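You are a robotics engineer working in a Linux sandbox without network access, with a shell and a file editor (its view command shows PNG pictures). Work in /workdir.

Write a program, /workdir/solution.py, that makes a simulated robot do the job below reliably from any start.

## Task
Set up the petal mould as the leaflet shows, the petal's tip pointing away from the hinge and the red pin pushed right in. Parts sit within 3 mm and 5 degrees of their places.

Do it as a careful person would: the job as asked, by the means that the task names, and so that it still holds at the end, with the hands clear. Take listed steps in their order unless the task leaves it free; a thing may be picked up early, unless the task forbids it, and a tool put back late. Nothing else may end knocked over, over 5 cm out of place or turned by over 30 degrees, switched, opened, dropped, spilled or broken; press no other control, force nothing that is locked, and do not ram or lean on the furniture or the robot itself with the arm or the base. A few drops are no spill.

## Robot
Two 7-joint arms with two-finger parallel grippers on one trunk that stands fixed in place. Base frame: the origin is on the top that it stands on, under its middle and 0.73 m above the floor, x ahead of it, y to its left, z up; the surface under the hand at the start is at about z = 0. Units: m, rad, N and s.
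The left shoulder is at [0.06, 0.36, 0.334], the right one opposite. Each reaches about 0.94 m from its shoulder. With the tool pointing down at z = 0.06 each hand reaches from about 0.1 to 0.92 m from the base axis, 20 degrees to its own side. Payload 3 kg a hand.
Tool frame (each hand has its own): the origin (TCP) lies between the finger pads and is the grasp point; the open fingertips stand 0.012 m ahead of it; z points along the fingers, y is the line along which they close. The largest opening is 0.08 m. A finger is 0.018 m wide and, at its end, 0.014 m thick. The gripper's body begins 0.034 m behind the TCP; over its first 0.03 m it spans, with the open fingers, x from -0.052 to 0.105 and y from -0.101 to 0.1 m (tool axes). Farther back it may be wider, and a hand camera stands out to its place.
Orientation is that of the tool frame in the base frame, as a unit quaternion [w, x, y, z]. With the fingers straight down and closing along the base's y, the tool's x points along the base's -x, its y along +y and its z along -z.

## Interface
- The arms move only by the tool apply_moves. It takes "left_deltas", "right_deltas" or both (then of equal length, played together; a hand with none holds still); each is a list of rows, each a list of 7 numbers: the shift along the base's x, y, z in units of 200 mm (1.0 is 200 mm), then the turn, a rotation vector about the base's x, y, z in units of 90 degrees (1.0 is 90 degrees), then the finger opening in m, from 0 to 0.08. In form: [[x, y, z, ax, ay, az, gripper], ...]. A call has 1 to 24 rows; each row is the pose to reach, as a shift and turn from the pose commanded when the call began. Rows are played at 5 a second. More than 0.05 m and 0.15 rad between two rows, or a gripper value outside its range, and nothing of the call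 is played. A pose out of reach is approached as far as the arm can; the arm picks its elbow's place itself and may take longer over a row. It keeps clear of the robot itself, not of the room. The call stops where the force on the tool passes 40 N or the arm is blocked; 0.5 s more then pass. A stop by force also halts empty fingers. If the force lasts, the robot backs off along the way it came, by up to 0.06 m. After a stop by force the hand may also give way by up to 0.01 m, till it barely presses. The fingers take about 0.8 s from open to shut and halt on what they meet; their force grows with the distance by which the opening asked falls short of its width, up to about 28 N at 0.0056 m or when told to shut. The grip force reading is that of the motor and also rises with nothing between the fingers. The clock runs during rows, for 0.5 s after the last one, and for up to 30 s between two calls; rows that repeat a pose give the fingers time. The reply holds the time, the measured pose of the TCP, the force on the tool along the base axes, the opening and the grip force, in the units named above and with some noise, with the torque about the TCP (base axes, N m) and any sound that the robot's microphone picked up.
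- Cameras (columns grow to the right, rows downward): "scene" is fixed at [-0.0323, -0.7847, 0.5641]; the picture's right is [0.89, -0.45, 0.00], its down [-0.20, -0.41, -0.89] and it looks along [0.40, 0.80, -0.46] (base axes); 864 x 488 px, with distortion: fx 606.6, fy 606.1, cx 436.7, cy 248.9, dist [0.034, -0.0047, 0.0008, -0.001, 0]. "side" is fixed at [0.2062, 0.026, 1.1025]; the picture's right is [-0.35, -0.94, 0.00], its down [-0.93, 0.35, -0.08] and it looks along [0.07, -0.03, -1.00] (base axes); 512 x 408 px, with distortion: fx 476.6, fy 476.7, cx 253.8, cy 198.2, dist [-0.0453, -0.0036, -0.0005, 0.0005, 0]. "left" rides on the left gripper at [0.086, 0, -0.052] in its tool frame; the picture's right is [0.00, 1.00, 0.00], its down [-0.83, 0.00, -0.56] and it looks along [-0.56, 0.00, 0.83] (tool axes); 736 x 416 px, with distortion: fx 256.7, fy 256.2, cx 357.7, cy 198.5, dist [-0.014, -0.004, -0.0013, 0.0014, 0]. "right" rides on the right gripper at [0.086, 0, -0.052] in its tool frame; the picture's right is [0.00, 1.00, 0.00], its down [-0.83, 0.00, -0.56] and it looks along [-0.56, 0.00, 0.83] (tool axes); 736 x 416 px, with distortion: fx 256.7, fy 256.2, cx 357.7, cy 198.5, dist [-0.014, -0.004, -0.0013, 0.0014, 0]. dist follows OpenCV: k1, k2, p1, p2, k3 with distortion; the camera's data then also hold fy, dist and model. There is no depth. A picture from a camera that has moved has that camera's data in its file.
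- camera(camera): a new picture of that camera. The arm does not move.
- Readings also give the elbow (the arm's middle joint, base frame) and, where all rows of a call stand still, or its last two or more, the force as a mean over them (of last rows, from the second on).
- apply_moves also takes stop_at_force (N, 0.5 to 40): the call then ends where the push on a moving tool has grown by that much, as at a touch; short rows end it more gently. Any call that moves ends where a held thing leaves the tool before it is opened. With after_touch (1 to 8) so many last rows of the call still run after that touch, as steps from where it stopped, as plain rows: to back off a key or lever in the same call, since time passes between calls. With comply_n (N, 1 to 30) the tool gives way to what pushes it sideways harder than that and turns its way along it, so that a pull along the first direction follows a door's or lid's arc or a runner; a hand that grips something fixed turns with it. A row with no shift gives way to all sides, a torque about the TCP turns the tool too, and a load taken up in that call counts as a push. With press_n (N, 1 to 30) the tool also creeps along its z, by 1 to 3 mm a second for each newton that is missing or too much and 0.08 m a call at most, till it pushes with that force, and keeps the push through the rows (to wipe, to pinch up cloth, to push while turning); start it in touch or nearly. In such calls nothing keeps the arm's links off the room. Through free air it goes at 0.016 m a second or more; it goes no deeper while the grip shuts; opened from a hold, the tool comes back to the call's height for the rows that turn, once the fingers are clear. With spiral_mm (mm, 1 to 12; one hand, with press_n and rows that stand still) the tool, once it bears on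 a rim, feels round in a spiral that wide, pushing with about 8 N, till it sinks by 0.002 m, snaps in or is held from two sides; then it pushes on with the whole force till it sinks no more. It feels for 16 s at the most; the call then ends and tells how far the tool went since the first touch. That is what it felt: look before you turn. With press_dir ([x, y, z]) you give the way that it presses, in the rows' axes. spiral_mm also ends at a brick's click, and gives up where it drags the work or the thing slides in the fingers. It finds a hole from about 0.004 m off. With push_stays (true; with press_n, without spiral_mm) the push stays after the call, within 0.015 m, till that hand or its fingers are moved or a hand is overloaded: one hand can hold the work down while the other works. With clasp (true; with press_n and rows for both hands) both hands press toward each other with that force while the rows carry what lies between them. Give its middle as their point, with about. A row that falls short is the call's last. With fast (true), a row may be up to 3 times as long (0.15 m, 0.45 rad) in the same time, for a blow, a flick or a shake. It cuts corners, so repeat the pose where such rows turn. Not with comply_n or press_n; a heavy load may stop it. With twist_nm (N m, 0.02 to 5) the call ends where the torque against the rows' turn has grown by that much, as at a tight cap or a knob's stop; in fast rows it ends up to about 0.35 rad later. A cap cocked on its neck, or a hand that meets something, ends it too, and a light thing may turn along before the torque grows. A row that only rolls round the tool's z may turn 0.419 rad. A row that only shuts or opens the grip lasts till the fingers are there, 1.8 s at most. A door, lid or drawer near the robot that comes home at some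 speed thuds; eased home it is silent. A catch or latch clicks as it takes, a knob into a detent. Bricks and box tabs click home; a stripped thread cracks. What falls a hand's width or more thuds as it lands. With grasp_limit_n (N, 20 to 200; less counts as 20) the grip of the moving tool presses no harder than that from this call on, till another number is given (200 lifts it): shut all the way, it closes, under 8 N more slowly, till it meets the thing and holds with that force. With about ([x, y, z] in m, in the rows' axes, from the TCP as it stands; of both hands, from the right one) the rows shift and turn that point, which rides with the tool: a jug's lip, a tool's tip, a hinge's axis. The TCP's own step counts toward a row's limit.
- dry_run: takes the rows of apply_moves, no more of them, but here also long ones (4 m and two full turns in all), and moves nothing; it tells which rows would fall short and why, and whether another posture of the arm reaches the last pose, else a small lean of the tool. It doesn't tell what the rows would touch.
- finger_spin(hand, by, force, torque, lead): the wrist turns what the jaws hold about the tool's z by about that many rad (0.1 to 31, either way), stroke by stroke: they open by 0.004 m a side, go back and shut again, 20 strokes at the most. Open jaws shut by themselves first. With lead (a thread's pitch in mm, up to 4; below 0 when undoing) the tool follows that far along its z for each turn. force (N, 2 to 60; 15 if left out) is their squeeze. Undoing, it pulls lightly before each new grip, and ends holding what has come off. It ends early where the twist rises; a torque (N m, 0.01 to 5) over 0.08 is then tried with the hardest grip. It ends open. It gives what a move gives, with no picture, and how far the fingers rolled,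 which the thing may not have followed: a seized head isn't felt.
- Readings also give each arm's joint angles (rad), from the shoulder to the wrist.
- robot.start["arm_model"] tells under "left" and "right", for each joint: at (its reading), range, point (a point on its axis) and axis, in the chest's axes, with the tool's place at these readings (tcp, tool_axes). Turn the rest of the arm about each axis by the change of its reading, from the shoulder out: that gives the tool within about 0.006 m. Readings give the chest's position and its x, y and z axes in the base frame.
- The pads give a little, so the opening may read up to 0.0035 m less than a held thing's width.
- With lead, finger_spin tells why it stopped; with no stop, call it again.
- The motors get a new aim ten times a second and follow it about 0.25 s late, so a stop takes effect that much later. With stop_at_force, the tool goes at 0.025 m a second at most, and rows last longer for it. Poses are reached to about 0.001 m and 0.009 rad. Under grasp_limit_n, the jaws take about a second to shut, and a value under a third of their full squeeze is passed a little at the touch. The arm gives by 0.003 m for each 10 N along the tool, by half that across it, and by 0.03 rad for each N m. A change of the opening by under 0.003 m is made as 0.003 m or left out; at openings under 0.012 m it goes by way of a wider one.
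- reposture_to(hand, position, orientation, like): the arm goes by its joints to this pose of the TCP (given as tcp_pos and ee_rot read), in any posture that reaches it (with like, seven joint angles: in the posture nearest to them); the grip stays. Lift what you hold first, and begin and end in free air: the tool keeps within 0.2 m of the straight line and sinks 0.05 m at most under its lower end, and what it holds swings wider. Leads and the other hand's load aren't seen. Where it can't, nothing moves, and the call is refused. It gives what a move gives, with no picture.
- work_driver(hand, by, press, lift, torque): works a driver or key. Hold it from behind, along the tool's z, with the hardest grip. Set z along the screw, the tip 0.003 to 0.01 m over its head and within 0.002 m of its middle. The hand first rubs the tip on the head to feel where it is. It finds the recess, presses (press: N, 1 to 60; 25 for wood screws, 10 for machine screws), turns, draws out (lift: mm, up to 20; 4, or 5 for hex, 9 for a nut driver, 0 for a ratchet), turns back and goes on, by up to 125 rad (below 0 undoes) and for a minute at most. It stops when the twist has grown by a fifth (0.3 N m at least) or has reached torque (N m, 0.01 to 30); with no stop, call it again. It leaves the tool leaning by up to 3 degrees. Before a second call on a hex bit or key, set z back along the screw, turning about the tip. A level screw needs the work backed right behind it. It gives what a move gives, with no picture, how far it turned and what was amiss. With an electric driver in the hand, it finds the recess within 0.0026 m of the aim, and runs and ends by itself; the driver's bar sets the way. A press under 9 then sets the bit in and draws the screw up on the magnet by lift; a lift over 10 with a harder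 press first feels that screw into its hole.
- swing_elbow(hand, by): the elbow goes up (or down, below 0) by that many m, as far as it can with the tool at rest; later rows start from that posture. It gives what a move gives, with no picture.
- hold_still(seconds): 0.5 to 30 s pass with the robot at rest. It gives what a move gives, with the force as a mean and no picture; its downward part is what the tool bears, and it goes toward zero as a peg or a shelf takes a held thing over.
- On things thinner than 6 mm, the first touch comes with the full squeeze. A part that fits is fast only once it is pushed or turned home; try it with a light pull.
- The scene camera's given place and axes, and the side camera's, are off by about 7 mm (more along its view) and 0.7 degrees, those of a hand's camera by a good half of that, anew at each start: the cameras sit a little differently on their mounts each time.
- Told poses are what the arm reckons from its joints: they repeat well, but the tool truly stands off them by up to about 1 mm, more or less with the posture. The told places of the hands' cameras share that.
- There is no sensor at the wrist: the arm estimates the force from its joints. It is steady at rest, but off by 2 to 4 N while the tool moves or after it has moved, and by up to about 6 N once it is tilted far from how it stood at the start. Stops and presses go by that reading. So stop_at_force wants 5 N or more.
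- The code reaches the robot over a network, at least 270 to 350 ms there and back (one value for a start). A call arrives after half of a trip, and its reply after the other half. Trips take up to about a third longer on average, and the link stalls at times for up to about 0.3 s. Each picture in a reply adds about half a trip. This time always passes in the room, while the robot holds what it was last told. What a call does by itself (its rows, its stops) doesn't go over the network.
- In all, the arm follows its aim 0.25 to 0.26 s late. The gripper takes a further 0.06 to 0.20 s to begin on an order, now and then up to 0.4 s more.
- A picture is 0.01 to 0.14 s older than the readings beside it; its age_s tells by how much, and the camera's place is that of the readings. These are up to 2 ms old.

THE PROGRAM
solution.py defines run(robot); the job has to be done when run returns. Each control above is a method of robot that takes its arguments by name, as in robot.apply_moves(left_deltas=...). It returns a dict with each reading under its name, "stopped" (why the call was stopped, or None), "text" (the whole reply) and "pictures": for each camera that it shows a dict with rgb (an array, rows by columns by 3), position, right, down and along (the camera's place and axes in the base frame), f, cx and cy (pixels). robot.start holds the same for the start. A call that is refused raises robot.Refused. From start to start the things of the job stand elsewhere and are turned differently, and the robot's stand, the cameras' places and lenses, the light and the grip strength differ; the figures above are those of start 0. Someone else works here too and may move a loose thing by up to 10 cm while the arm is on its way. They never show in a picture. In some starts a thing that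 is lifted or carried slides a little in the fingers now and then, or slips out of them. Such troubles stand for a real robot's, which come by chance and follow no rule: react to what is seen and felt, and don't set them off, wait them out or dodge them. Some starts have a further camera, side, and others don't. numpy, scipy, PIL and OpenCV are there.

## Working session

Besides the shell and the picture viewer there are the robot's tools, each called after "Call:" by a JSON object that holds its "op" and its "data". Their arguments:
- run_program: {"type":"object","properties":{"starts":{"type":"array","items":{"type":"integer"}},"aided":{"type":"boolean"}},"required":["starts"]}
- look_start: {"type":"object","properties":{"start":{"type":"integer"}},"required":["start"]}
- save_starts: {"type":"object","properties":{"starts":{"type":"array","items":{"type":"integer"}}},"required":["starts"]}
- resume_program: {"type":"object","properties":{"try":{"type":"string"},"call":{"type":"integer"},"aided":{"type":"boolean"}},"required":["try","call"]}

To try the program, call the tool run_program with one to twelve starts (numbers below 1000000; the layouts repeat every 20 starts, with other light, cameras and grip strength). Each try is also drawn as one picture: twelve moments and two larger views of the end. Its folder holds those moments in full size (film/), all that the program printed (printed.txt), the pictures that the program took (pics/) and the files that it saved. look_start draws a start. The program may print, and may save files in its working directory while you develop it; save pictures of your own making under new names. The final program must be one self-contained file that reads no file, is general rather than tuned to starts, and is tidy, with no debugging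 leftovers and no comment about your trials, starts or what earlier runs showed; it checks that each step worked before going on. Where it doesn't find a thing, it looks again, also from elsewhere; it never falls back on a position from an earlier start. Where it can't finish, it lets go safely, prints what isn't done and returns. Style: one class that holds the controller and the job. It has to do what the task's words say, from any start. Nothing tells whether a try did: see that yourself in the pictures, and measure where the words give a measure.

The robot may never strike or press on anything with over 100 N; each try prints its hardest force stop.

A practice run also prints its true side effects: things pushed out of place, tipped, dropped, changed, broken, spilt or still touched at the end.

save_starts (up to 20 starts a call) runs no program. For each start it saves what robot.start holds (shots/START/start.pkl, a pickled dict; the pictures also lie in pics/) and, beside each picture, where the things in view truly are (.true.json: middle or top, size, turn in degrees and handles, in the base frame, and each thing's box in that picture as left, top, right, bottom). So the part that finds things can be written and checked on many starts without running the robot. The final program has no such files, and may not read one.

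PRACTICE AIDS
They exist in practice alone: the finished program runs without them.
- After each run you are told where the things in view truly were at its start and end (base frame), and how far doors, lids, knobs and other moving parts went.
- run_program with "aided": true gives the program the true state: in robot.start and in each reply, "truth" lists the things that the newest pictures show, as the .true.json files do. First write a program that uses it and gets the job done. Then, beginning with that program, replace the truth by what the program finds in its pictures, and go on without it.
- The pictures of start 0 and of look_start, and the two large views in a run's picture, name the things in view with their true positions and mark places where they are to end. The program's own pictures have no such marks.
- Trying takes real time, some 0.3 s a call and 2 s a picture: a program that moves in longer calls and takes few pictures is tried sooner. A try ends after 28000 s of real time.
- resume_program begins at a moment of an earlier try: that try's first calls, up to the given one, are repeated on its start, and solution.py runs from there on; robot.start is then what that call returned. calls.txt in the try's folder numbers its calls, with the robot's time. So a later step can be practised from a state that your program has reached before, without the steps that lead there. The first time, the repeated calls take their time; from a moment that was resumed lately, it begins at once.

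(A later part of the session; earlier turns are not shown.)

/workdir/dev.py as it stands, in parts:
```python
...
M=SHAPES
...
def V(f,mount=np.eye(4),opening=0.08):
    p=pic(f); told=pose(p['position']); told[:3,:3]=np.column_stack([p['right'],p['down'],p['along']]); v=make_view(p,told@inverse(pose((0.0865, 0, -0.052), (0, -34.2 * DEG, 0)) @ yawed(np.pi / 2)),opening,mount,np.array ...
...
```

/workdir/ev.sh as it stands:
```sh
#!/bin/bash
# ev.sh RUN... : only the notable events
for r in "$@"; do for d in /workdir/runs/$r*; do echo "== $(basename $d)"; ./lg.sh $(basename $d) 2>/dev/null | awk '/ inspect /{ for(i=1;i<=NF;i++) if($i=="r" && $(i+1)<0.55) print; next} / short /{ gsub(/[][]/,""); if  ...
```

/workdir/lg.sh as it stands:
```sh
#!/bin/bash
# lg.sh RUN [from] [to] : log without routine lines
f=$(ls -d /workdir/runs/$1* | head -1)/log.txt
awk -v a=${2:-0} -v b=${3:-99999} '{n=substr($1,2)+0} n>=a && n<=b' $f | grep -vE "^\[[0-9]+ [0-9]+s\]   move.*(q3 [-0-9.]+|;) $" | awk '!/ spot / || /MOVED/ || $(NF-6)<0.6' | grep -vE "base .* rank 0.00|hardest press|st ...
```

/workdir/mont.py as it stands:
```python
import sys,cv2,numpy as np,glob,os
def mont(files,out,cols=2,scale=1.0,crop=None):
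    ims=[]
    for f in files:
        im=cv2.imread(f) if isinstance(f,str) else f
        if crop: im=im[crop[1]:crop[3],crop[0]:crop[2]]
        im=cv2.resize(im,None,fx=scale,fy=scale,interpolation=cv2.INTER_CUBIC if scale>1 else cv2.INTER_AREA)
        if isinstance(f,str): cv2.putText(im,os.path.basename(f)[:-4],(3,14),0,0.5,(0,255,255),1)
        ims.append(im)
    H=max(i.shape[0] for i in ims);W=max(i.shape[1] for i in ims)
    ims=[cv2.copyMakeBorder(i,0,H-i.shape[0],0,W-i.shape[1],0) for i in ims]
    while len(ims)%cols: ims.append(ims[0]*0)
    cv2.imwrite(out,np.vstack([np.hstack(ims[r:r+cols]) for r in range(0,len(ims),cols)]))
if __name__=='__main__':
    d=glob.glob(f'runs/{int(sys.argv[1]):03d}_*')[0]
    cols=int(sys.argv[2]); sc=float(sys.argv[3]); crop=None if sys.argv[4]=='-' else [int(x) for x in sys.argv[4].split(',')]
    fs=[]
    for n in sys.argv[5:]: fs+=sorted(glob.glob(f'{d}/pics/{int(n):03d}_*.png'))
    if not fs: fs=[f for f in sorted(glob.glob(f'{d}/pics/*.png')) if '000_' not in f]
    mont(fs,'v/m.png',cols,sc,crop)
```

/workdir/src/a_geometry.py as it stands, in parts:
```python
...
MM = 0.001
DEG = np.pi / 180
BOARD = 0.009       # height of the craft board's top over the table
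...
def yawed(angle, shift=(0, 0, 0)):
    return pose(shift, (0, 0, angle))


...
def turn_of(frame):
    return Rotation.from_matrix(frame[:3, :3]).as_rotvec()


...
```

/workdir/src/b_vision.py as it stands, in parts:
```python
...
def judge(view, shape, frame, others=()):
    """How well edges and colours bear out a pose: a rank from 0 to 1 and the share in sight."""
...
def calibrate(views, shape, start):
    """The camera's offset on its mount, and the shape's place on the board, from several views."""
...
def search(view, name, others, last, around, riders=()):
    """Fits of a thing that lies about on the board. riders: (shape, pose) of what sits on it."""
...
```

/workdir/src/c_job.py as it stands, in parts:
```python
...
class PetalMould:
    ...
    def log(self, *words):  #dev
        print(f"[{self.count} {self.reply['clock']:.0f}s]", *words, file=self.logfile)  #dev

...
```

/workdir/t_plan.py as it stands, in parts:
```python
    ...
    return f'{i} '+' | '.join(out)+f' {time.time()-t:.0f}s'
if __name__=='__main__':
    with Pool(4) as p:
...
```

```bash
cd /workdir && ./ev.sh 017_start39 017_start72 017_start37 017_start38 017_start28
```

```text
== 017_start39
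59 move right 13 [349.9,80.2,102.4,126.4,-127.1,0.7] w 0.0011 STOP row 13  held thing left the tool
65 spot sieve 65 [352.1,80,30.4,-5.8,0.5,86.7] r 0.83 e 0.93 c 1.00 s 1.00 MOVED
78 NOTE put aside sieve [0,0,3.7,-2.3,2.2,0] [400,237.5,9,0,0,150]
90 no way down right [399.5,237,252.4,-44.2,-164.5,-3.9]
92 no way down right [399.5,237,252.4,-44.2,-164.5,-3.9]
94 no way down right [399.5,237,252.9,170.7,-45.9,14.9]
158 move left 24 [420,104.7,88.2,49,172.1,0.2] w 0.0 STOP row 7  held thing left the tool
164 spot plunger 163 [441.1,78.3,8.8,0,0,24.1] r 0.88 e 0.89 c 1.00 s 0.96 MOVED
197 move right 17 [393,-107.9,99.8,21,178.3,0.2] w 0.0 STOP row 14  held thing left the tool
203 spot lever 203 [422.1,-140.1,9,0,-0.1,154.2] r 0.93 e 0.95 c 0.98 s 0.99 MOVED
236 move right 6 [426.7,-20.4,140.9,-179.9,-0.2,0] w 0.0 STOP row 6  held thing left the tool
236 TEXT heard: thud
244 spot pin 243 [414.8,-17.2,27,0,0,156.6] r 0.68 e 0.76 c 1.00 s 0.64 MOVED
254 NOTE put aside pin [0,0,0.2,-13.2,13.5,0] [440,37.5,17.8,0,0,-90]
273 spot pin 273 [394.1,-72.1,27,0,0,-178.7] r 0.59 e 0.60 c 1.00 s 0.98 MOVED
275 spot pin 275 [397.3,-66.7,16,0,0,178.8] r 0.60 e 0.66 c 1.00 s 0.97 MOVED
281 move right 1 [422.7,-67.1,21.5,3.4,180,0] w 0.0327 STOP row 1  force on the tool passed its limit at 40 N (the readi
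293 move right 5 [419.6,-70.6,23,8.2,166.2,-1] w 0.0343 STOP row 5  force on the tool passed its limit at 40 N (the read
== 017_start72
53 spot sieve 53 [367.8,-257,19.4,0.1,0,90] r 0.96 e 0.96 c 1.00 s 1.00 MOVED
66 short 7.8 0.8 6.4
71 move right 6 [290.8,27.8,86.9,-124.3,123.8,5.8] w 0.0049 STOP row 4  held thing left the tool
77 spot sieve 76 [334.9,28.5,19.3,18.6,18.6,88.8] r 0.77 e 0.93 c 0.95 s 0.91 MOVED
85 NOTE put aside plunger [0,0,0,0,0,0] [422.5,85,9,0,0,90]
115 NOTE put aside weight [0,0,0,0,0,0] [402.5,185,9,0,0,30]
135 NOTE put aside plunger [0,0,0,0,0,0] [422.5,85,9,0,0,120]
153 NOTE put aside plunger [0,0,0,0,0,0] [422.5,85,9,0,0,120]
174 NOTE put aside plunger [0,0,0,0,0,0] [422.5,85,9,0,0,120]
197 NOTE put aside plunger [0,0,0,0,0,0] [422.5,85,9,0,0,120]
216 NOTE put aside plunger [0,0,0,0,0,0] [422.5,85,9,0,0,120]
235 NOTE put aside plunger [0,0,0,0,0,0] [422.5,85,9,0,0,120]
254 NOTE put aside plunger [0,0,0,0,0,0] [422.5,85,9,0,0,120]
274 NOTE put aside plunger [0,0,0,0,0,0] [422.5,85,9,0,0,120]
294 NOTE put aside plunger [0,0,0,0,0,0] [422.5,85,9,0,0,120]
314 NOTE put aside plunger [0,0,0,0,0,0] [422.5,85,9,0,0,120]
== 017_start37
33 move left 5 [367.2,294.5,112.2,-121.8,-122.3,-10.7] w 0.0433 STOP row 5  held thing left the tool
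40 spot grid 39 [369.6,269.7,18,5.4,-6.7,86.1] r 0.79 e 0.89 c 1.00 s 1.00 MOVED
75 move right 13 [356,-62.7,85.8,-127.9,126.5,0.2] w 0.0372 STOP row 8  held thing left the tool
81 spot sieve 81 [358.9,-97.8,9.1,0,0,88.4] r 0.77 e 0.88 c 0.96 s 0.95 MOVED
138 check [0,0.2,-0.1,0,0,0.1] r 0.00 e 0.11 c 0.00 s 0.72
143 spot plunger 142 [410.5,231.2,9,0,0,88.4] r 0.86 e 0.86 c 1.00 s 1.00 MOVED
153 move left 17 [406.4,219.8,87.9,73.2,-164.2,0] w 0.0 STOP row 3  held thing left the tool
159 spot plunger 158 [418.3,229.5,8.9,0,0,90.2] r 0.86 e 0.86 c 1.00 s 1.00 MOVED
== 017_start38
73 aside deckle [455,307.5,9,0,0,-120]
== 017_start28
24 aside deckle [457.5,370,9,0,0,90]
```

```bash
cd /workdir && ./ev.sh 017_start45
```

```text
== 017_start45
33 move left 7 [365.8,345.9,157.4,122,-122,10.7] w 0.0 STOP row 7  held thing left the tool
33 TEXT heard: thud
39 spot grid 38 [367.5,319.8,18.5,0,0,90.8] r 0.84 e 0.84 c 1.00 s 1.00 MOVED
80 short 7.4 0.8 4.2
146 aside lever [437.5,-212.5,9,0,0,120]
206 move right 4 [186.2,131.4,120.6,180,0.9,0.2] w 0.0 STOP row 4  held thing left the tool
214 spot pin 214 [289.8,63.9,59.5,9.1,-8.5,98.2] r 0.12 e 0.70 c 0.70 s 0.36 MOVED
214 spot pin 213 [285.3,119.4,86.4,17,-14.5,-89.6] r 0.31 e 0.82 c 0.70 s 0.35 MOVED
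214 NOTE looking for pin
232 spot pin 231 [284.9,117.5,85.1,18.1,-13.9,-89.1] r 0.26 e 0.78 c 0.70 s 0.34 MOVED
232 NOTE looking for pin
244 check [0.4,-0.5,0.3,0,0.1,0] r 0.38 e 0.43 c 0.89 s 0.97
251 spot pin 251 [233.7,115.7,48.3,9.7,9.3,-92.9] r 0.26 e 0.41 c 1.00 s 0.61 MOVED
251 spot pin 251 [274.7,-34.5,81.8,-19.2,-14.9,92.2] r 0.23 e 0.61 c 0.70 s 0.38 MOVED
251 NOTE looking for pin
257 spot pin 257 [145.6,130.5,7.4,11,1.2,-0.5] r 0.48 e 0.58 c 1.00 s 0.97 MOVED
261 spot pin 261 [232.6,112.9,43.8,8.1,11.6,-92.3] r 0.22 e 0.46 c 0.75 s 0.71 MOVED
261 spot pin 261 [274.6,-34.6,80.4,-21.3,-11.5,92.2] r 0.23 e 0.61 c 0.70 s 0.37 MOVED
261 NOTE looking for pin
272 check [-0.6,-0.5,-0.2,0,0,0.2] r 0.14 e 0.37 c 0.37 s 0.97
279 spot pin 279 [289.8,64.1,59.5,8.5,-8.9,98.1] r 0.07 e 0.62 c 0.70 s 0.35 MOVED
279 spot pin 279 [277.5,-32.9,80.4,-17.9,-11.5,81.5] r 0.23 e 0.53 c 0.70 s 0.60 MOVED
279 NOTE looking for pin
297 held slid [3.7,-2,-3,0,3.6,-1] r 0.36 e 0.39 c 1.00 s 0.70
300 held slid [0.4,-1.8,-0.9,0,9,-0.7] r 0.31 e 0.34 c 1.00 s 0.69
311 spot pin 310 [144.9,130.5,16,0,0,1.6] r -0.06 e 0.00 c 0.00 s 0.00 MOVED
311 spot pin 310 [282,89.7,62.3,12,15,-91.2] r 0.12 e 0.83 c 0.70 s 0.18 MOVED
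311 NOTE looking for pin
317 spot pin 317 [148.1,135.3,9.9,-0.8,6.1,4.1] r 0.52 e 0.63 c 1.00 s 0.97 MOVED
334 short 43.4  0.3  0.2
344 short 44.1  0.7  0.3
353 short 44.7  0.7  0.5
369 spot pin 369 [245.3,83.4,59.8,-7.9,-12.5,-98.8] r 0.01 e 0.39 c 0.50 s 0.77 MOVED
369 spot pin 369 [280.4,-53.2,44.6,-5.6,-33.5,-163.5] r 0.13 e 0.58 c 0.44 s 0.86 MOVED
369 NOTE looking for pin
386 spot pin 386 [244.6,95.8,61.4,-28.7,3.8,-89] r 0.08 e 0.39 c 0.50 s 0.73 MOVED
386 spot pin 386 [532.9,-17,56.2,-3.2,10.1,45.1] r 0.26 e 0.55 c 0.67 s 0.88 MOVED
386 NOTE looking for pin
394 move right 5 [143.5,129,12.6,-5,179.8,0] w 0.0328 STOP row 5  force on the tool passed its limit at 40 N (the readin
403 spot pin 403 [299.4,13.5,59.1,4.3,-4.6,82.4] r -0.01 e 0.41 c 0.70 s 0.42 MOVED
403 spot pin 403 [533,-16.6,54.4,-24.1,-2.8,45.2] r 0.26 e 0.55 c 0.67 s 0.90 MOVED
403 NOTE looking for pin
409 spot pin 409 [141.7,133.8,4.5,-1.5,7.5,9.6] r 0.54 e 0.64 c 1.00 s 0.98 MOVED
414 check [-1.1,0.4,0,0,0,1.6] r 0.22 e 0.34 c 0.67 s 0.97
421 spot pin 420 [141.7,133.8,16,0,0,9.6] r -0.06 e 0.00 c 0.00 s 0.00 MOVED
421 spot pin 420 [289.7,96.5,56.6,12.9,-20.8,-93.1] r 0.12 e 0.77 c 0.70 s 0.20 MOVED
421 NOTE looking for pin
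432 check [-0.8,-0.7,-0.9,0,-0.1,-0.3] r 0.22 e 0.35 c 0.64 s 0.97
440 spot pin 440 [295,64.7,61.9,6.2,-4.8,96.2] r 0.14 e 0.66 c 0.70 s 0.48 MOVED
440 spot pin 440 [551,2.8,41.8,5.6,-11.3,43] r 0.11 e 0.57 c 0.55 s 0.61 MOVED
440 NOTE looking for pin
446 spot pin 446 [149.8,132.8,16,0,0,3.3] r 0.57 e 0.64 c 1.00 s 0.97 MOVED
451 check [-0.8,-0.3,-0.8,0,-0.2,0.3] r 0.24 e 0.46 c 0.53 s 0.97
458 spot pin 458 [244.9,68.9,57.5,8.9,-16.2,88.7] r 0.05 e 0.40 c 0.50 s 0.67 MOVED
458 spot pin 458 [551.9,4.5,39.6,24.1,-3.2,46.7] r 0.09 e 0.56 c 0.57 s 0.59 MOVED
458 NOTE looking for pin
464 spot pin 464 [142.2,132.1,4.9,-2.8,6.6,4.6] r 0.55 e 0.66 c 1.00 s 0.98 MOVED
480 short 43.9  0.6  0.1
484 move right 4 [190.8,136.9,134.5,179.7,-3.1,0.4] w 0.0 STOP row 4  held thing left the tool
492 spot pin 491 [208.7,144.6,27,0,0,1] r 0.19 e 0.34 c 0.67 s 0.50 MOVED
492 spot pin 491 [208.7,144.6,27,0,0,1] r 0.19 e 0.34 c 0.67 s 0.50 MOVED
492 NOTE looking for pin
498 spot pin 498 [187.6,136,11.4,0,0.2,-5] r 0.65 e 0.76 c 1.00 s 0.96 MOVED
508 spot pin 508 [187.3,132.8,16,0,0,-1.2] r 0.35 e 0.50 c 1.00 s 0.44 
508 spot pin 508 [187.3,132.8,16,0,0,-1.2] r 0.35 e 0.50 c 1.00 s 0.44 
```

```bash
cd /workdir && ./lg.sh 017_start72 50 82; grep -E "^\[(6[0-9]|7[01]) " runs/017_start72/log.txt | grep move | cut -c1-200; echo; ./lg.sh 017_start45 68 95; cat ov.py
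```

```text
51 state saved
51 way sieve right [0,0,12.8,0,180,0] 0.072 4.0 
53 spot sieve 53 [367.8,-257,19.4,0.1,0,90] r 0.96 e 0.96 c 1.00 s 1.00 MOVED
57 check [0.4,-0.1,0.1,0.1,-0.3,0] r 0.97 e 0.97 c 1.00 s 1.00
61 held slid [0.2,-2.9,-0.3,-0.1,-0.1,-0.2] r 0.91 e 0.97 c 0.96 s 0.88
61 base [277.2,34.1,9.5,0,0,-89.7] r 0.34 e 0.57 c 0.83 s 0.28
63 held slid [-0.1,-0.1,0.1,0,0,0] r 0.89 e 0.95 c 0.97 s 0.88
63 base [277.4,34.2,9.7,0,0,-89.9] r 0.31 e 0.63 c 0.70 s 0.26
63 off [-0.3,0.6,7.6,0.1,-0.3,0.1]
65 move right 4 [274.2,28.5,57.9,127.2,-126.9,0.4] err [0.1,-0.2,8.7,-0.1,0.2,-0.1] F [-0.1,1.2,-0.4] w 0.0551 STOP row 3  force on the tool changed by as much as was ask
66 held slid [-0.8,0.4,-0.2,0,6.2,0] r 0.90 e 0.94 c 0.99 s 0.87
66 base [277.5,34,9.7,0,0,-90] r 0.49 e 0.61 c 1.00 s 0.41
66 short [7.8 0.8 6.4]
70 held slid [0.1,-0.3,2.5,-0.1,-0.5,0] r 0.90 e 0.95 c 0.98 s 0.88
70 base [277.1,34.1,9.7,0,0,-89.7] r 0.35 e 0.60 c 0.80 s 0.28
71 move right 6 [290.8,27.8,86.9,-124.3,123.8,5.8] err [16.8,0.2,4.3,0.4,-0.3,-0.1] F [0.1,0.6,0.5] w 0.0049 STOP row 4  held thing left the tool; the commanded pose is n
77 spot sieve 76 [334.9,28.5,19.3,18.6,18.6,88.8] r 0.77 e 0.93 c 0.95 s 0.91 MOVED
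77 state saved
77 way plunger left [-0.6,0.3,47,173.8,-46.6,0] 0.034 1.83 ROUGH
[60 166s]   move right 13 [348.8, 28.2, 102.1, 127.6, -126.9, 0.0] err [-0.5, -0.7, -0.0, 0.2, 0.1, 0.1] F [0.5, -0.3, -1.8] w 0.0551 q [1.13, 0.25, -0.19, 2.45, 0.11, 0.44, -0.72] elbow [140, -225, 6
[62 171s]   move right 6 [273.6, 28.4, 80.0, 127.6, -126.9, 0.0] err [-0.4, -0.3, 0.0, 0.3, 0.1, -0.1] F [1.7, -0.3, -1.3] w 0.0551 q [1.22, 0.23, -0.13, 2.58, 0.09, 0.33, -0.57] elbow [123, -221, 623
[64 174s]   move right 4 [274.2, 29.0, 72.7, 127.6, -126.9, 0.0] err [0.1, 0.2, 0.3, 0.3, 0.1, 0.1] F [0.8, -0.5, -2.1] w 0.0551 q [1.21, 0.26, -0.12, 2.57, 0.1, 0.32, -0.58] elbow [126, -215, 619] ; 
[65 175s]   move right 4 [274.2, 28.5, 57.9, 127.2, -126.9, 0.4] err [0.1, -0.2, 8.7, -0.1, 0.2, -0.1] F [-0.1, 1.2, -0.4] w 0.0551 q [1.2, 0.3, -0.11, 2.56, 0.11, 0.29, -0.58] elbow [131, -203, 612] 
[67 180s]   move right 4 [274.1, 28.3, 71.8, 127.2, -126.9, 0.4] err [-0.1, -0.2, -0.3, 0.0, 0.0, 0.0] F [0.2, 1.4, -1.8] w 0.0551 q [1.21, 0.26, -0.12, 2.57, 0.09, 0.32, -0.57] elbow [126, -214, 619]
[68 181s]   move right 4 [274.4, 28.5, 86.6, 127.2, -126.9, 0.4] err [0.2, 0.0, -0.5, 0.0, 0.0, 0.0] F [-1.2, 0.6, -1.3] w 0.0551 q [1.22, 0.21, -0.13, 2.58, 0.07, 0.36, -0.56] elbow [121, -227, 626] 
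[69 183s]   move right 6 [349.3, 27.2, 101.9, -124.0, 123.8, 6.3] err [-0.3, -0.6, -0.1, 0.3, -0.3, -0.0] F [-1.0, 0.8, 0.0] w 0.0551 q [1.01, 0.23, -0.07, 2.51, 0.24, 0.32, -0.85] elbow [146, -233, 6
[71 188s]   move right 6 [290.8, 27.8, 86.9, -124.3, 123.8, 5.8] err [16.8, 0.2, 4.3, 0.4, -0.3, -0.1] F [0.1, 0.6, 0.5] w 0.0049 q [1.09, 0.22, -0.03, 2.61, 0.23, 0.23, -0.74] elbow [131, -230, 625] 

71 check [0.6,0.2,-0.3,0,-0.1,0] r 0.97 e 0.97 c 1.00 s 1.00
75 held slid [-0.3,-1.7,0.6,0.2,-0.7,0.6] r 0.75 e 0.80 c 0.96 s 0.89
75 base [277.3,35.3,9.6,0,0,-90] r 0.36 e 0.59 c 0.83 s 0.28
77 held slid [0.3,-0.4,-0.8,-0.1,0.7,-0.3] r 0.90 e 0.96 c 0.96 s 0.88
77 base [277.4,35.3,9.5,0,0,-90] r 0.41 e 0.59 c 1.00 s 0.24
77 off [-0.6,-0.2,9.2,0.1,0.8,0.5]
79 move right 4 [275.8,32,57.3,127.2,-126.9,0.4] err [0.8,2.1,7.9,-0.3,0.1,0] F [0.1,0.6,-1.3] w 0.0549 STOP row 4  force on the tool changed by as much as was asked; the
80 held slid [-0.8,0.3,-0.9,0.1,3.9,-0.1] r 0.88 e 0.95 c 0.97 s 0.83
80 base [277.4,37.9,9.6,0,0,-90] r 0.53 e 0.85 c 0.80 s 0.35
80 short [7.4 0.8 4.2]
84 held slid [0,-0.2,0.6,-0.1,0.1,0] r 0.88 e 0.95 c 0.96 s 0.87
84 base [277.3,37.9,9.5,0,0,-90.1] r 0.46 e 0.83 c 0.75 s 0.28
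86 held slid [0,-0.2,-0.3,0,0,0] r 0.92 e 0.98 c 0.97 s 0.87
86 base [277.4,37.9,9.5,0,0,-90] r 0.55 e 0.80 c 1.00 s 0.23
86 off [-0.3,-0.2,8.2,0,0,0.1]
89 held slid [0.4,-0.1,0.4,0,-0.2,-0.1] r 0.80 e 0.92 c 0.94 s 0.77
89 base [277.6,37.6,9.4,0,0,-90] r 0.49 e 0.80 c 0.83 s 0.29
89 short [-0.3  0.5  0.2]
94 base [277.4,37.5,8.9,0,0,-90] r 0.76 e 0.85 c 1.00 s 0.66
94 inspect sieve 94 [0.6,-0.5,-0.1,0,0,0] r 0.87 e 0.92 c 0.97 s 0.91 [(0.87),(0.88)]
"""ov.py RUN cols scale crop|- n n n : overlays of fitted models on the run's pictures"""
from dev import *
import sys,pickle
d=glob.glob(f'runs/{int(sys.argv[1]):03d}_*')[0] if sys.argv[1].isdigit() else glob.glob(f'runs/{sys.argv[1]}')[0]
cols=int(sys.argv[2]); sc=float(sys.argv[3]); box=None if sys.argv[4]=='-' else [int(x) for x in sys.argv[4].split(',')]
S=pickle.load(open(d+'/shots.pkl','rb'))
cams=[int(l.split()[0]) for l in open(d+'/calls.txt') if 'camera' in l]
pics=[f for f in sorted(glob.glob(d+'/pics/*.png'),key=lambda f:int(f.split('/')[-1].split('_')[0])) if '/000_' not in f]
ims=[]
for a in sys.argv[5:]:
    n=int(a.rstrip('r')); f=pics[cams.index(n)-len(cams)]
    ss=[s for s in S if s[0]==n]
    v=V(f,opening=ss[0][2] if ss else 0.08); items={}
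    for s in ss: v.camera=s[1]; items.update(dict(s[3]))
    v.name=str(n)
    ims.append(draw(v,[] if a.endswith('r') else [(M[k],T) for k,T in items.items()],sc,box))
mont(ims,'v/m.png',cols)
```

```bash
cd /workdir && python3 ov.py 017_start72 2 1.3 - 61 63 66 70; grep -E " base " runs/017_start72/log.txt | cut -c1-120 | head -30
```

```text
[7 11s] spot base 6 [271.9, 35.8, 8.4, 0.0, 0.2, -90.1] rank 0.81 e 0.84 c 1.00 s 0.85 
[10 45s] spot base 10 [271.7, 35.8, 8.3, -0.0, 0.2, -90.1] rank 0.78 e 0.81 c 1.00 s 0.83 
[16 61s] spot base 16 [275.2, 25.6, 7.9, -0.3, -0.2, -89.4] rank 0.75 e 0.80 c 1.00 s 0.77 MOVED
[37 121s] base 37 [274.7, 34.3, 9.3, -0.0, 0.0, -90.1] rank 0.64 e 0.86 c 1.00 s 0.31
[39 127s] base 39 [274.6, 34.4, 9.2, -0.0, 0.0, -90.1] rank 0.41 e 0.98 c 0.70 s 0.12
[42 132s] base 42 [274.9, 34.3, 9.1, -0.0, 0.0, -90.0] rank 0.57 e 0.89 c 1.00 s 0.17
[47 139s] base 47 [274.6, 34.6, 9.3, -0.0, 0.0, -90.0] rank 0.78 e 0.84 c 1.00 s 0.74
[61 166s] base 61 [277.2, 34.1, 9.5, -0.0, 0.0, -89.7] rank 0.34 e 0.57 c 0.83 s 0.28
[63 171s] base 63 [277.4, 34.2, 9.7, -0.0, -0.0, -89.9] rank 0.31 e 0.63 c 0.70 s 0.26
[66 175s] base 66 [277.5, 34.0, 9.7, 0.0, 0.0, -90.0] rank 0.49 e 0.61 c 1.00 s 0.41
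[70 183s] base 70 [277.1, 34.1, 9.7, -0.0, 0.0, -89.7] rank 0.35 e 0.60 c 0.80 s 0.28
```

View /workdir/v/m.png

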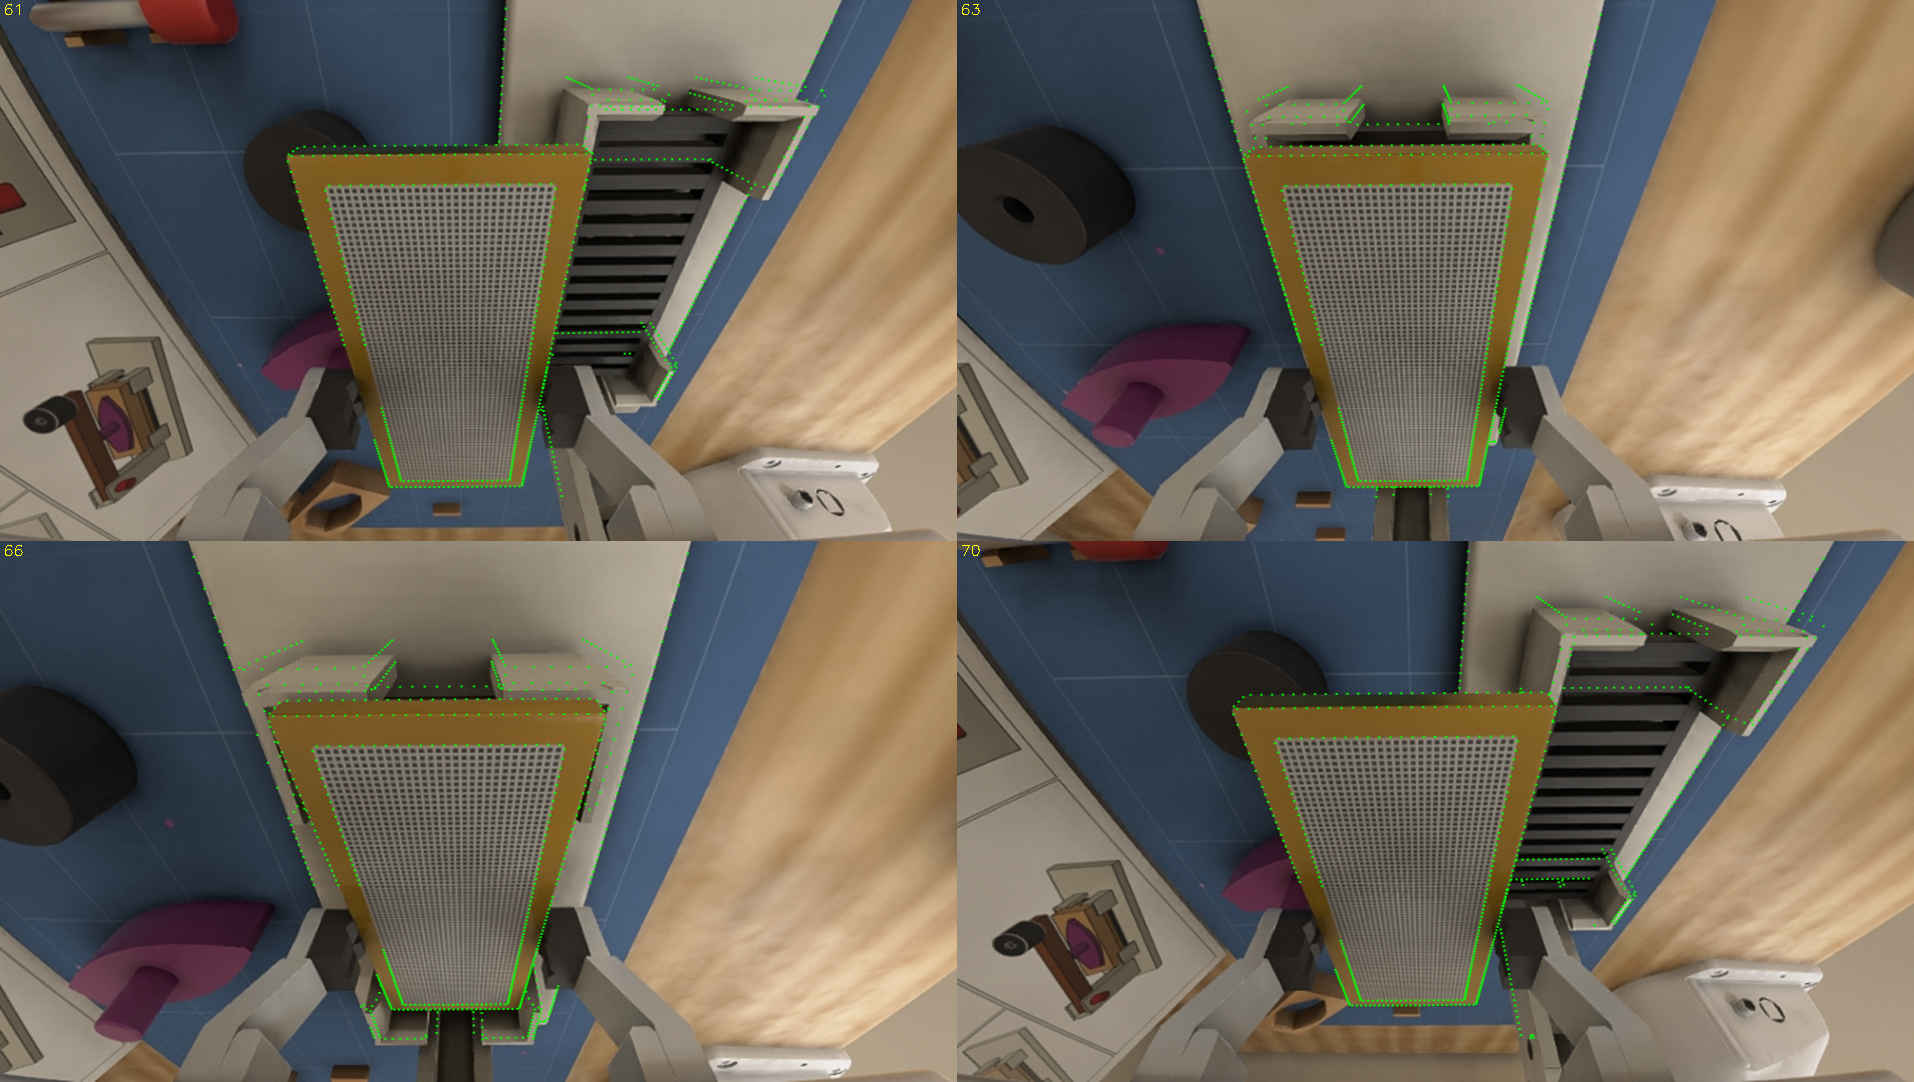

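```bash
cd /workdir && for d in runs/017_* runs/015_*; do echo $(basename $d) $(grep calibrated $d/log.txt | sed -E 's/.*calibrated //; s/, /,/g'); done; echo; for d in runs/017_* runs/015_*; do echo $(basename $d) $(grep -E "\] base " $d/log.txt | awk '{print $(NF-4)}' | tr '\n' ' ' | cut -c1-170); done; cat dev.py
```

```text
017_start28 left [-2.5,4.6,-7.9,-0.1,0.2,-0.2] [275.6,36.1,9.0,0.0,0.0,-89.9] 0.86 right [-3.6,-1.4,1.1,0.2,0.0,-0.1] [274.4,35.7,9.0,0.0,0.0,-90.0] 0.8
017_start37 left [-1.3,0.7,-7.0,0.1,0.3,-0.1] [276.6,35.3,9.0,0.0,0.0,-89.9] 0.83 right [-2.3,-1.5,2.7,-0.2,0.4,0.1] [275.5,35.5,9.0,-0.0,-0.0,-90.0] 0.88
017_start38 left [1.5,1.2,-7.7,0.2,0.2,0.4] [273.6,35.8,9.0,-0.0,-0.0,-90.0] 0.8 right [-2.9,-0.1,0.2,-0.1,0.1,-0.1] [274.2,34.7,9.0,-0.0,-0.0,-90.1] 0.89
017_start39 left [1.9,1.2,1.8,-0.3,0.3,0.2] [274.4,85.3,9.0,0.0,0.0,-90.0] 0.87 right [-1.4,-0.9,-0.9,0.3,-0.4,0.4] [275.0,84.9,9.0,0.0,0.0,-90.0] 0.87
017_start45 left [0.5,2.0,3.6,0.4,-0.2,-0.1] [275.0,34.9,9.0,-0.0,-0.0,-90.2] 0.79 right [-0.4,-3.0,0.3,0.1,-0.1,0.0] [277.6,33.4,9.0,-0.0,-0.0,-90.0] 0.8
017_start72 left [0.5,2.3,-2.1,-0.3,0.1,0.0] [274.6,34.9,9.0,-0.0,-0.0,-90.0] 0.85 right [2.0,-0.4,-2.2,-0.2,0.1,0.6] [277.6,32.5,9.0,0.0,0.0,-90.0] 0.78
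015_start41 left [2.0,-1.8,5.8,-0.4,0.2,-0.2] [274.4,36.7,9.0,0.0,0.0,-89.8] 0.85 right [0.4,0.1,-9.1,-0.2,-0.4,0.4] [275.1,34.9,9.0,-0.0,-0.0,-90.0] 0.81
015_start44 left [1.9,0.9,6.2,0.5,-0.1,0.1] [276.4,34.9,9.0,0.0,0.0,-90.0] 0.87 right [-0.1,-1.5,-2.5,0.4,-0.0,0.0] [275.3,35.9,9.0,0.0,0.0,-89.8] 0.87
015_start45 left [0.5,1.7,3.5,0.3,-0.2,-0.1] [275.0,35.0,9.0,-0.0,-0.0,-90.1] 0.79 right [-0.1,-3.1,0.1,0.1,-0.2,-0.0] [277.3,33.6,9.0,0.0,0.0,-90.0] 0.79
015_start46 left [-1.5,5.4,1.0,0.3,-0.3,-0.1] [274.5,34.2,9.0,-0.0,-0.0,-90.1] 0.84 right [0.1,-2.3,-7.2,0.2,0.4,-0.1] [275.0,34.5,9.0,0.0,0.0,-90.0] 0.87
015_start50 left [-1.7,2.0,-8.0,-0.3,-0.1,0.5] [273.4,35.4,9.0,-0.0,-0.0,-90.1] 0.8 right [-1.5,-3.5,1.3,-0.4,-0.1,0.1] [274.3,34.5,9.0,-0.0,-0.0,-90.1] 0.81
015_start52 left [0.7,-0.4,-7.2,0.0,0.3,-0.0] [275.2,34.4,9.0,-0.0,-0.0,-90.1] 0.79 right [-2.4,-1.3,0.5,0.1,0.3,0.1] [274.9,35.4,9.0,-0.0,-0.0,-90.0] 0.85
015_start53 left [1.7,-0.7,-6.7,-0.4,0.4,0.6] [275.5,33.7,9.0,-0.0,-0.0,-90.1] 0.83 right [-3.5,-2.0,5.6,0.1,0.2,0.1] [275.6,34.9,9.0,-0.0,-0.0,-90.0] 0.86
015_start55 left [2.4,4.5,-0.7,-0.4,-0.1,0.2] [275.5,34.7,9.0,-0.0,-0.0,-90.0] 0.88 right [0.5,-2.3,3.3,0.0,0.2,-0.4] [275.2,35.1,9.0,-0.0,-0.0,-90.0] 0.87

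017_start28 0.90 0.98 0.94 0.87 0.83 0.82 0.81 0.80 0.92 0.99 0.95 0.82 0.84 0.81 0.81 0.83 0.80 0.79 0.82 0.83 0.79 0.85 0.78 0.76 0.91 0.93 0.92 0.85
017_start37 0.84 0.98 0.91 0.82 0.87 0.87 0.82 0.90 0.92 0.98 0.92 0.79 0.82 0.76 0.80 0.79 0.84 0.86 0.86 0.89 0.85 0.86 0.74 0.83 0.89 0.84 0.87 0.79
017_start38 0.85 0.96 0.88 0.81 0.87 0.86 0.82 0.89 0.87 0.98 0.88 0.78 0.85 0.77 0.80 0.78 0.85 0.87 0.89 0.88 0.80 0.84 0.77 0.83 0.89 0.89 0.89 0.89
017_start39 0.89 0.99 0.93 0.87 0.96 0.99 0.96 0.87 0.93 0.00 0.92 0.81 0.81 0.83 0.83 0.82 0.88 0.90 0.90 0.89 0.82 0.81 0.77 0.83 0.90 0.91 0.91 0.91
017_start45 0.85 0.98 0.84 0.80 0.59 0.59 0.85 0.83 0.80 0.80 0.85 0.89 0.00 0.82 0.75 0.83 0.78 0.80 0.75 0.88 0.88 0.86 0.86 0.61 0.74 0.77 0.50 0.66 0.76 0.47 0.72 0.75 0.62 0.72
017_start72 0.86 0.98 0.89 0.84 0.57 0.63 0.61 0.60
015_start41 0.92 0.99 0.91 0.84 0.86 0.86 0.81 0.80 0.94 0.00 0.91 0.83 0.89 0.83 0.81 0.81 0.85 0.83 0.87 0.79 0.76 0.72 0.71 0.75 0.93 0.90 0.89 0.89
015_start44 0.88 0.98 0.92 0.92 0.98 0.88 0.84 0.90 0.88 0.80 0.87 0.94 0.00 0.89 0.80 0.87 0.80 0.80 0.80 0.89 0.88 0.88 0.90 0.81 0.76 0.75 0.84 0.88 0.91 0.89 0.91
015_start45 0.83 0.98 0.81 0.82 0.64 0.83 0.74 0.86 0.88 0.00 0.84 0.75 0.83 0.76 0.75 0.74 0.74 0.75 0.77 0.87 0.89 0.88 0.89 0.92 0.86 0.89 0.90 0.88 0.89 0.90 0.87 0.85 0.87 0.86
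015_start46 0.90 0.99 0.88 0.84 0.89 0.84 0.78 0.87 0.94 0.99 0.91 0.82 0.94 0.82 0.78 0.81 0.83 0.85 0.86 0.89 0.82 0.75 0.77 0.79 0.89 0.88 0.89 0.89
015_start50 0.84 0.99 0.82 0.81 0.84 0.77 0.72 0.81 0.89 0.98 0.85 0.75 0.76 0.72 0.73 0.74 0.80 0.82 0.82 0.82 0.79 0.72 0.73 0.80 0.83 0.76 0.78 0.80 0.84 0.83 0.87 0.85
015_start52
015_start53 0.87 0.97 0.87 0.83 0.85 0.77 0.74 0.88 0.91 0.98 0.84 0.78 0.84 0.78 0.80 0.79 0.84 0.84 0.86 0.88 0.79 0.72 0.19 0.80 0.80 0.72 0.83 0.88 0.84 0.85 0.81 0.87 0.88 0.90
015_start55 0.90 0.99 0.91 0.86 0.86 0.83 0.72 0.88 0.93 0.99 0.89 0.83 0.91 0.85 0.79 0.84 0.81 0.88 0.87 0.89 0.82 0.75 0.76 0.83 0.87 0.79 0.83 0.82 0.89 0.89 0.90 0.91
import json,glob,cv2,numpy as np,time
np.set_printoptions(suppress=True,precision=2,linewidth=200)
exec(open('src/a_geometry.py').read()+open('src/b_vision.py').read()+open('src/c_job.py').read())
from mont import mont
M=SHAPES
def pic(f):
    j=json.load(open(f[:-4]+'.json')); j['rgb']=cv2.imread(f)[...,::-1].copy(); return j
def V(f,mount=np.eye(4),opening=0.08):
    p=pic(f); told=pose(p['position']); told[:3,:3]=np.column_stack([p['right'],p['down'],p['along']]); v=make_view(p,told@inverse(pose((0.0865, 0, -0.052), (0, -34.2 * DEG, 0)) @ yawed(np.pi / 2)),opening,mount,np.array([67.,88,113])); v.bgr=p['rgb'][...,::-1].copy(); v.name=f.split('/')[-1][:-4]; return v
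def F(d): return [f for f in sorted(glob.glob(f'runs/{d}*/pics/*.png')) if '/000_' not in f]
NAMES={'drain grid':'grid','wire sieve plate':'sieve','petal deckle':'deckle','petal plunger':'plunger','press lever':'lever','hinge pin':'pin','iron weight':'weight','mould base':'base','petal mould leaflet':'leaflet'}
def truth(i):
    d={}
    for f in glob.glob(f'shots/{i%20}/pics/*.true.json'):
        for t in json.load(open(f))['things']:
            if t['name'] in NAMES:
                n=NAMES[t['name']]; c=np.array(t['centre'],float)
                if n!='pin': c[2]-=t['size'][2]/2
                d[n]=yawed(0 if n=='pin' else np.radians(t['yaw']),c)
    d['leaflet']=d['leaflet']@yawed(np.pi/2)@pose((-0.0965,0,0))
    d['base']=yawed(-np.pi/2,(0.275,d['grid'][1,3]-0.285,0.009))
    return d
def draw(v,items,s=1,box=None,mask=False):
    im=v.bgr.copy()
    if mask: im[(v.free<0.5)&(cv2.dilate(v.free,np.ones((3,3)))>0.5)]=(0,0,255)
    box=np.array(box if box is not None else (0,0,736,416))
    im=cv2.resize(im[box[1]:box[3],box[0]:box[2]],None,fx=s,fy=s,interpolation=cv2.INTER_CUBIC)
    for k,(sh,T) in enumerate(items):
        i,_=shown_edges(v,sh,T,[it for j,it in enumerate(items) if j!=k])
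        for u in (project(v,carried(T,sh.points[i]))-box[:2]+0.5)*s-0.5: cv2.circle(im,(int(u[0]*16),int(u[1]*16)),8,(0,255,0),-1,cv2.LINE_AA,4)
    cv2.putText(im,v.name,(3,14),0,0.5,(0,255,255),1); return im
def show(T): return np.r_[T[:3,3]*1000,np.degrees(yaw_of(T)),np.degrees(tilt_of(T))]
import pickle
def RV(run,n):
    """view n of a run with its calibrated camera, and the items fitted in it"""
    d=glob.glob(f'runs/{int(run):03d}_*')[0] if str(run).isdigit() else glob.glob(f'runs/{run}')[0]
    S=[s for s in pickle.load(open(d+'/shots.pkl','rb')) if s[0]==n]
    cams=[int(l.split()[0]) for l in open(d+'/calls.txt') if 'camera' in l]
    pics=[f for f in sorted(glob.glob(d+'/pics/*.png'),key=lambda f:int(f.split('/')[-1].split('_')[0])) if '/000_' not in f]
    v=V(pics[cams.index(n)-len(cams)],opening=S[0][2] if S else 0.08); items={}
    for s in S:
        v.camera=s[1]; items.update(dict(s[3]))
        if len(s)>4: v.tool=s[4]
    v.name=str(n); return v,items
```

```bash
cd /workdir && cat > t_cal.py <<'EOF'
from dev import *
import re,sys
from multiprocessing import Pool
def cases():
    for d in sorted(glob.glob('runs/01[5-9]_*')+glob.glob('runs/02*')):
        if not glob.glob(d+'/log.txt'): continue
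        L=open(d+'/log.txt').read().split('\n')
        cams=[int(l.split()[0]) for l in open(d+'/calls.txt') if 'camera' in l]
        pics=[f for f in sorted(glob.glob(d+'/pics/*.png'),key=lambda f:int(f.split('/')[-1].split('_')[0])) if '/000_' not in f]
        last=None
        for l in L:
            m=re.search(r'spot base (\d+) \[(.*?)\]',l)
            if m: last=(int(m[1]),np.array(eval('['+m[2]+']')))
            m=re.search(r'^\[(\d+) .*calibrated (\w+)',l)
            if m:
                k=cams.index(last[0]); k2=cams.index(int(m[1]))
                yield d.split('/')[1],m[2],[pics[i-len(cams)] for i in range(k,k2+1)],last[1]
def one(c):
    name,hand,files,s=c
    views=[V(f) for f in files]
    start=yawed(s[5]*DEG,(s[0]*MM,s[1]*MM,BOARD)); t=time.time()
    mount,base,q=calibrate(views,M['base'],start)
    e=base[:2,3]*1000-(275,35+50*round((base[1,3]-0.035)/0.05))
    return f'{name} {hand[0]} mount {np.round(np.r_[mount[:3,3]*1000,turn_of(mount)/DEG],1)} err {np.round(e,1)} q {q:.2f} {[round(float(judge(v,M["base"],base).edges),2) for v in views]} {time.time()-t:.1f}s',np.hypot(*e)
if __name__=='__main__':
    with Pool(2) as p: R=p.map(one,list(cases()))
    for s,e in R:
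        if e>float(sys.argv[1]): print(s)
    print(len(R),'rms',np.sqrt(np.mean([e*e for s,e in R])))
EOF
OMP_NUM_THREADS=1 python3 t_cal.py 0
```

```text
015_start41 l mount [ 2.  -1.8  5.8 -0.4  0.2 -0.2] err [-0.6  1.7] q 0.85 [0.8, 0.85, 0.89] 0.5s
015_start41 r mount [ 0.4  0.1 -9.1 -0.2 -0.4  0.4] err [ 0.1 -0.1] q 0.81 [0.8, 0.81, 0.81] 0.7s
015_start44 l mount [ 1.9  0.9  6.2  0.5 -0.1  0.1] err [ 1.4 -0.1] q 0.87 [0.86, 0.84, 0.91] 0.6s
015_start44 r mount [-0.1 -1.5 -2.5  0.4 -0.   0. ] err [0.3 0.9] q 0.87 [0.88, 0.86, 0.88] 0.5s
015_start45 l mount [ 0.5  1.7  3.5  0.3 -0.2 -0.1] err [-0. -0.] q 0.79 [0.8, 0.79, 0.78] 0.4s
015_start45 r mount [-0.1 -3.1  0.1  0.1 -0.2 -0. ] err [ 2.3 -1.4] q 0.79 [0.87, 0.85, 0.66] 0.5s
015_start46 l mount [-1.5  5.4  1.   0.3 -0.3 -0.1] err [-0.5 -0.8] q 0.84 [0.83, 0.83, 0.86] 0.4s
015_start46 r mount [ 0.1 -2.3 -7.2  0.2  0.4 -0.1] err [ 0.  -0.5] q 0.87 [0.87, 0.85, 0.88] 0.6s
015_start50 l mount [-1.7  2.  -8.  -0.3 -0.1  0.5] err [-1.6  0.4] q 0.80 [0.76, 0.83, 0.81] 0.5s
015_start50 r mount [-1.5 -3.5  1.3 -0.4 -0.1  0.1] err [-0.7 -0.5] q 0.81 [0.79, 0.81, 0.84] 0.4s
015_start52 l mount [ 0.7 -0.4 -7.2  0.   0.3 -0. ] err [ 0.2 -0.6] q 0.79 [0.79, 0.81, 0.78] 0.5s
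015_start52 r mount [-2.4 -1.3  0.5  0.1  0.3  0.1] err [-0.1  0.4] q 0.85 [0.84, 0.85, 0.86] 0.4s
015_start53 l mount [ 1.7 -0.7 -6.7 -0.4  0.4  0.6] err [ 0.5 -1.3] q 0.83 [0.83, 0.85, 0.81] 0.5s
015_start53 r mount [-3.5 -2.   5.6  0.1  0.2  0.1] err [ 0.6 -0.1] q 0.86 [0.86, 0.85, 0.86] 0.4s
015_start55 l mount [ 2.4  4.5 -0.6 -0.4 -0.1  0.2] err [ 0.5 -0.3] q 0.88 [0.87, 0.87, 0.89] 0.5s
015_start55 r mount [ 0.5 -2.3  3.3  0.   0.2 -0.4] err [0.2 0.1] q 0.87 [0.88, 0.86, 0.87] 0.4s
016_start60 l mount [ 1.1 -5.8 -1.2  0.1 -0.1  0.2] err [-1.3  0.8] q 0.84 [0.84, 0.85, 0.84] 0.5s
016_start60 r mount [-0.3 -0.4  6.4 -0.1  0.1  0.2] err [-1.2 -0.5] q 0.87 [0.89, 0.86, 0.87] 0.4s
016_start62 l mount [-1.1  3.  -9.3 -0.1  0.3  0.3] err [ 0.7 -0. ] q 0.86 [0.83, 0.87, 0.87] 0.5s
016_start62 r mount [ 0.3 -0.2  2.5 -0.4 -0.2  0.2] err [0.8 0.2] q 0.81 [0.81, 0.8, 0.83] 0.4s
016_start63 l mount [-0.7 -3.1  4.2  0.   0.   0.2] err [-0.3 -1.1] q 0.85 [0.84, 0.85, 0.85] 0.4s
016_start63 r mount [ 0.2 -1.4  1.   0.1 -0.   0.1] err [1.1 0.7] q 0.88 [0.88, 0.86, 0.89] 0.4s
016_start67 l mount [-0.5 -0.1 -1.2  0.  -0.2 -0.3] err [ 0.4 -0.9] q 0.87 [0.86, 0.86, 0.89] 0.4s
016_start67 r mount [-0.3 -3.7 -2.1  0.1  0.  -0.3] err [0.7 0.2] q 0.84 [0.84, 0.82, 0.85] 0.4s
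017_start28 l mount [-2.5  4.6 -7.9 -0.1  0.2 -0.2] err [0.6 1.1] q 0.86 [0.87, 0.86, 0.86] 0.5s
017_start28 r mount [-3.6 -1.4  1.1  0.2  0.  -0.1] err [-0.6  0.7] q 0.80 [0.8, 0.79, 0.81] 0.4s
017_start37 l mount [-1.3  0.7 -7.   0.1  0.3 -0.1] err [1.6 0.3] q 0.83 [0.8, 0.84, 0.85] 0.5s
017_start37 r mount [-2.3 -1.5  2.7 -0.2  0.4  0.1] err [0.5 0.5] q 0.88 [0.91, 0.86, 0.88] 0.4s
017_start38 l mount [ 1.5  1.2 -7.7  0.2  0.2  0.4] err [-1.4  0.8] q 0.80 [0.8, 0.82, 0.79] 0.5s
017_start38 r mount [-2.9 -0.1  0.2 -0.1  0.1 -0.1] err [-0.8 -0.3] q 0.89 [0.9, 0.87, 0.9] 0.4s
017_start39 l mount [ 1.9  1.2  1.8 -0.3  0.3  0.2] err [-0.6  0.3] q 0.87 [0.85, 0.85, 0.9] 0.4s
017_start39 r mount [-1.4 -0.9 -0.9  0.3 -0.4  0.4] err [ 0.  -0.1] q 0.87 [0.88, 0.85, 0.88] 0.4s
017_start45 l mount [ 0.5  2.   3.6  0.4 -0.2 -0.1] err [ 0.  -0.1] q 0.79 [0.81, 0.8, 0.77] 0.4s
017_start45 r mount [-0.4 -3.   0.3  0.1 -0.1  0. ] err [ 2.6 -1.6] q 0.80 [0.88, 0.85, 0.67] 0.5s
017_start72 l mount [ 0.5  2.3 -2.1 -0.3  0.1  0. ] err [-0.4 -0.1] q 0.85 [0.86, 0.84, 0.85] 0.4s
017_start72 r mount [ 2.  -0.4 -2.2 -0.2  0.1  0.6] err [ 2.6 -2.5] q 0.78 [0.89, 0.85, 0.6] 0.5s
36 rms 1.3267018950868261
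```

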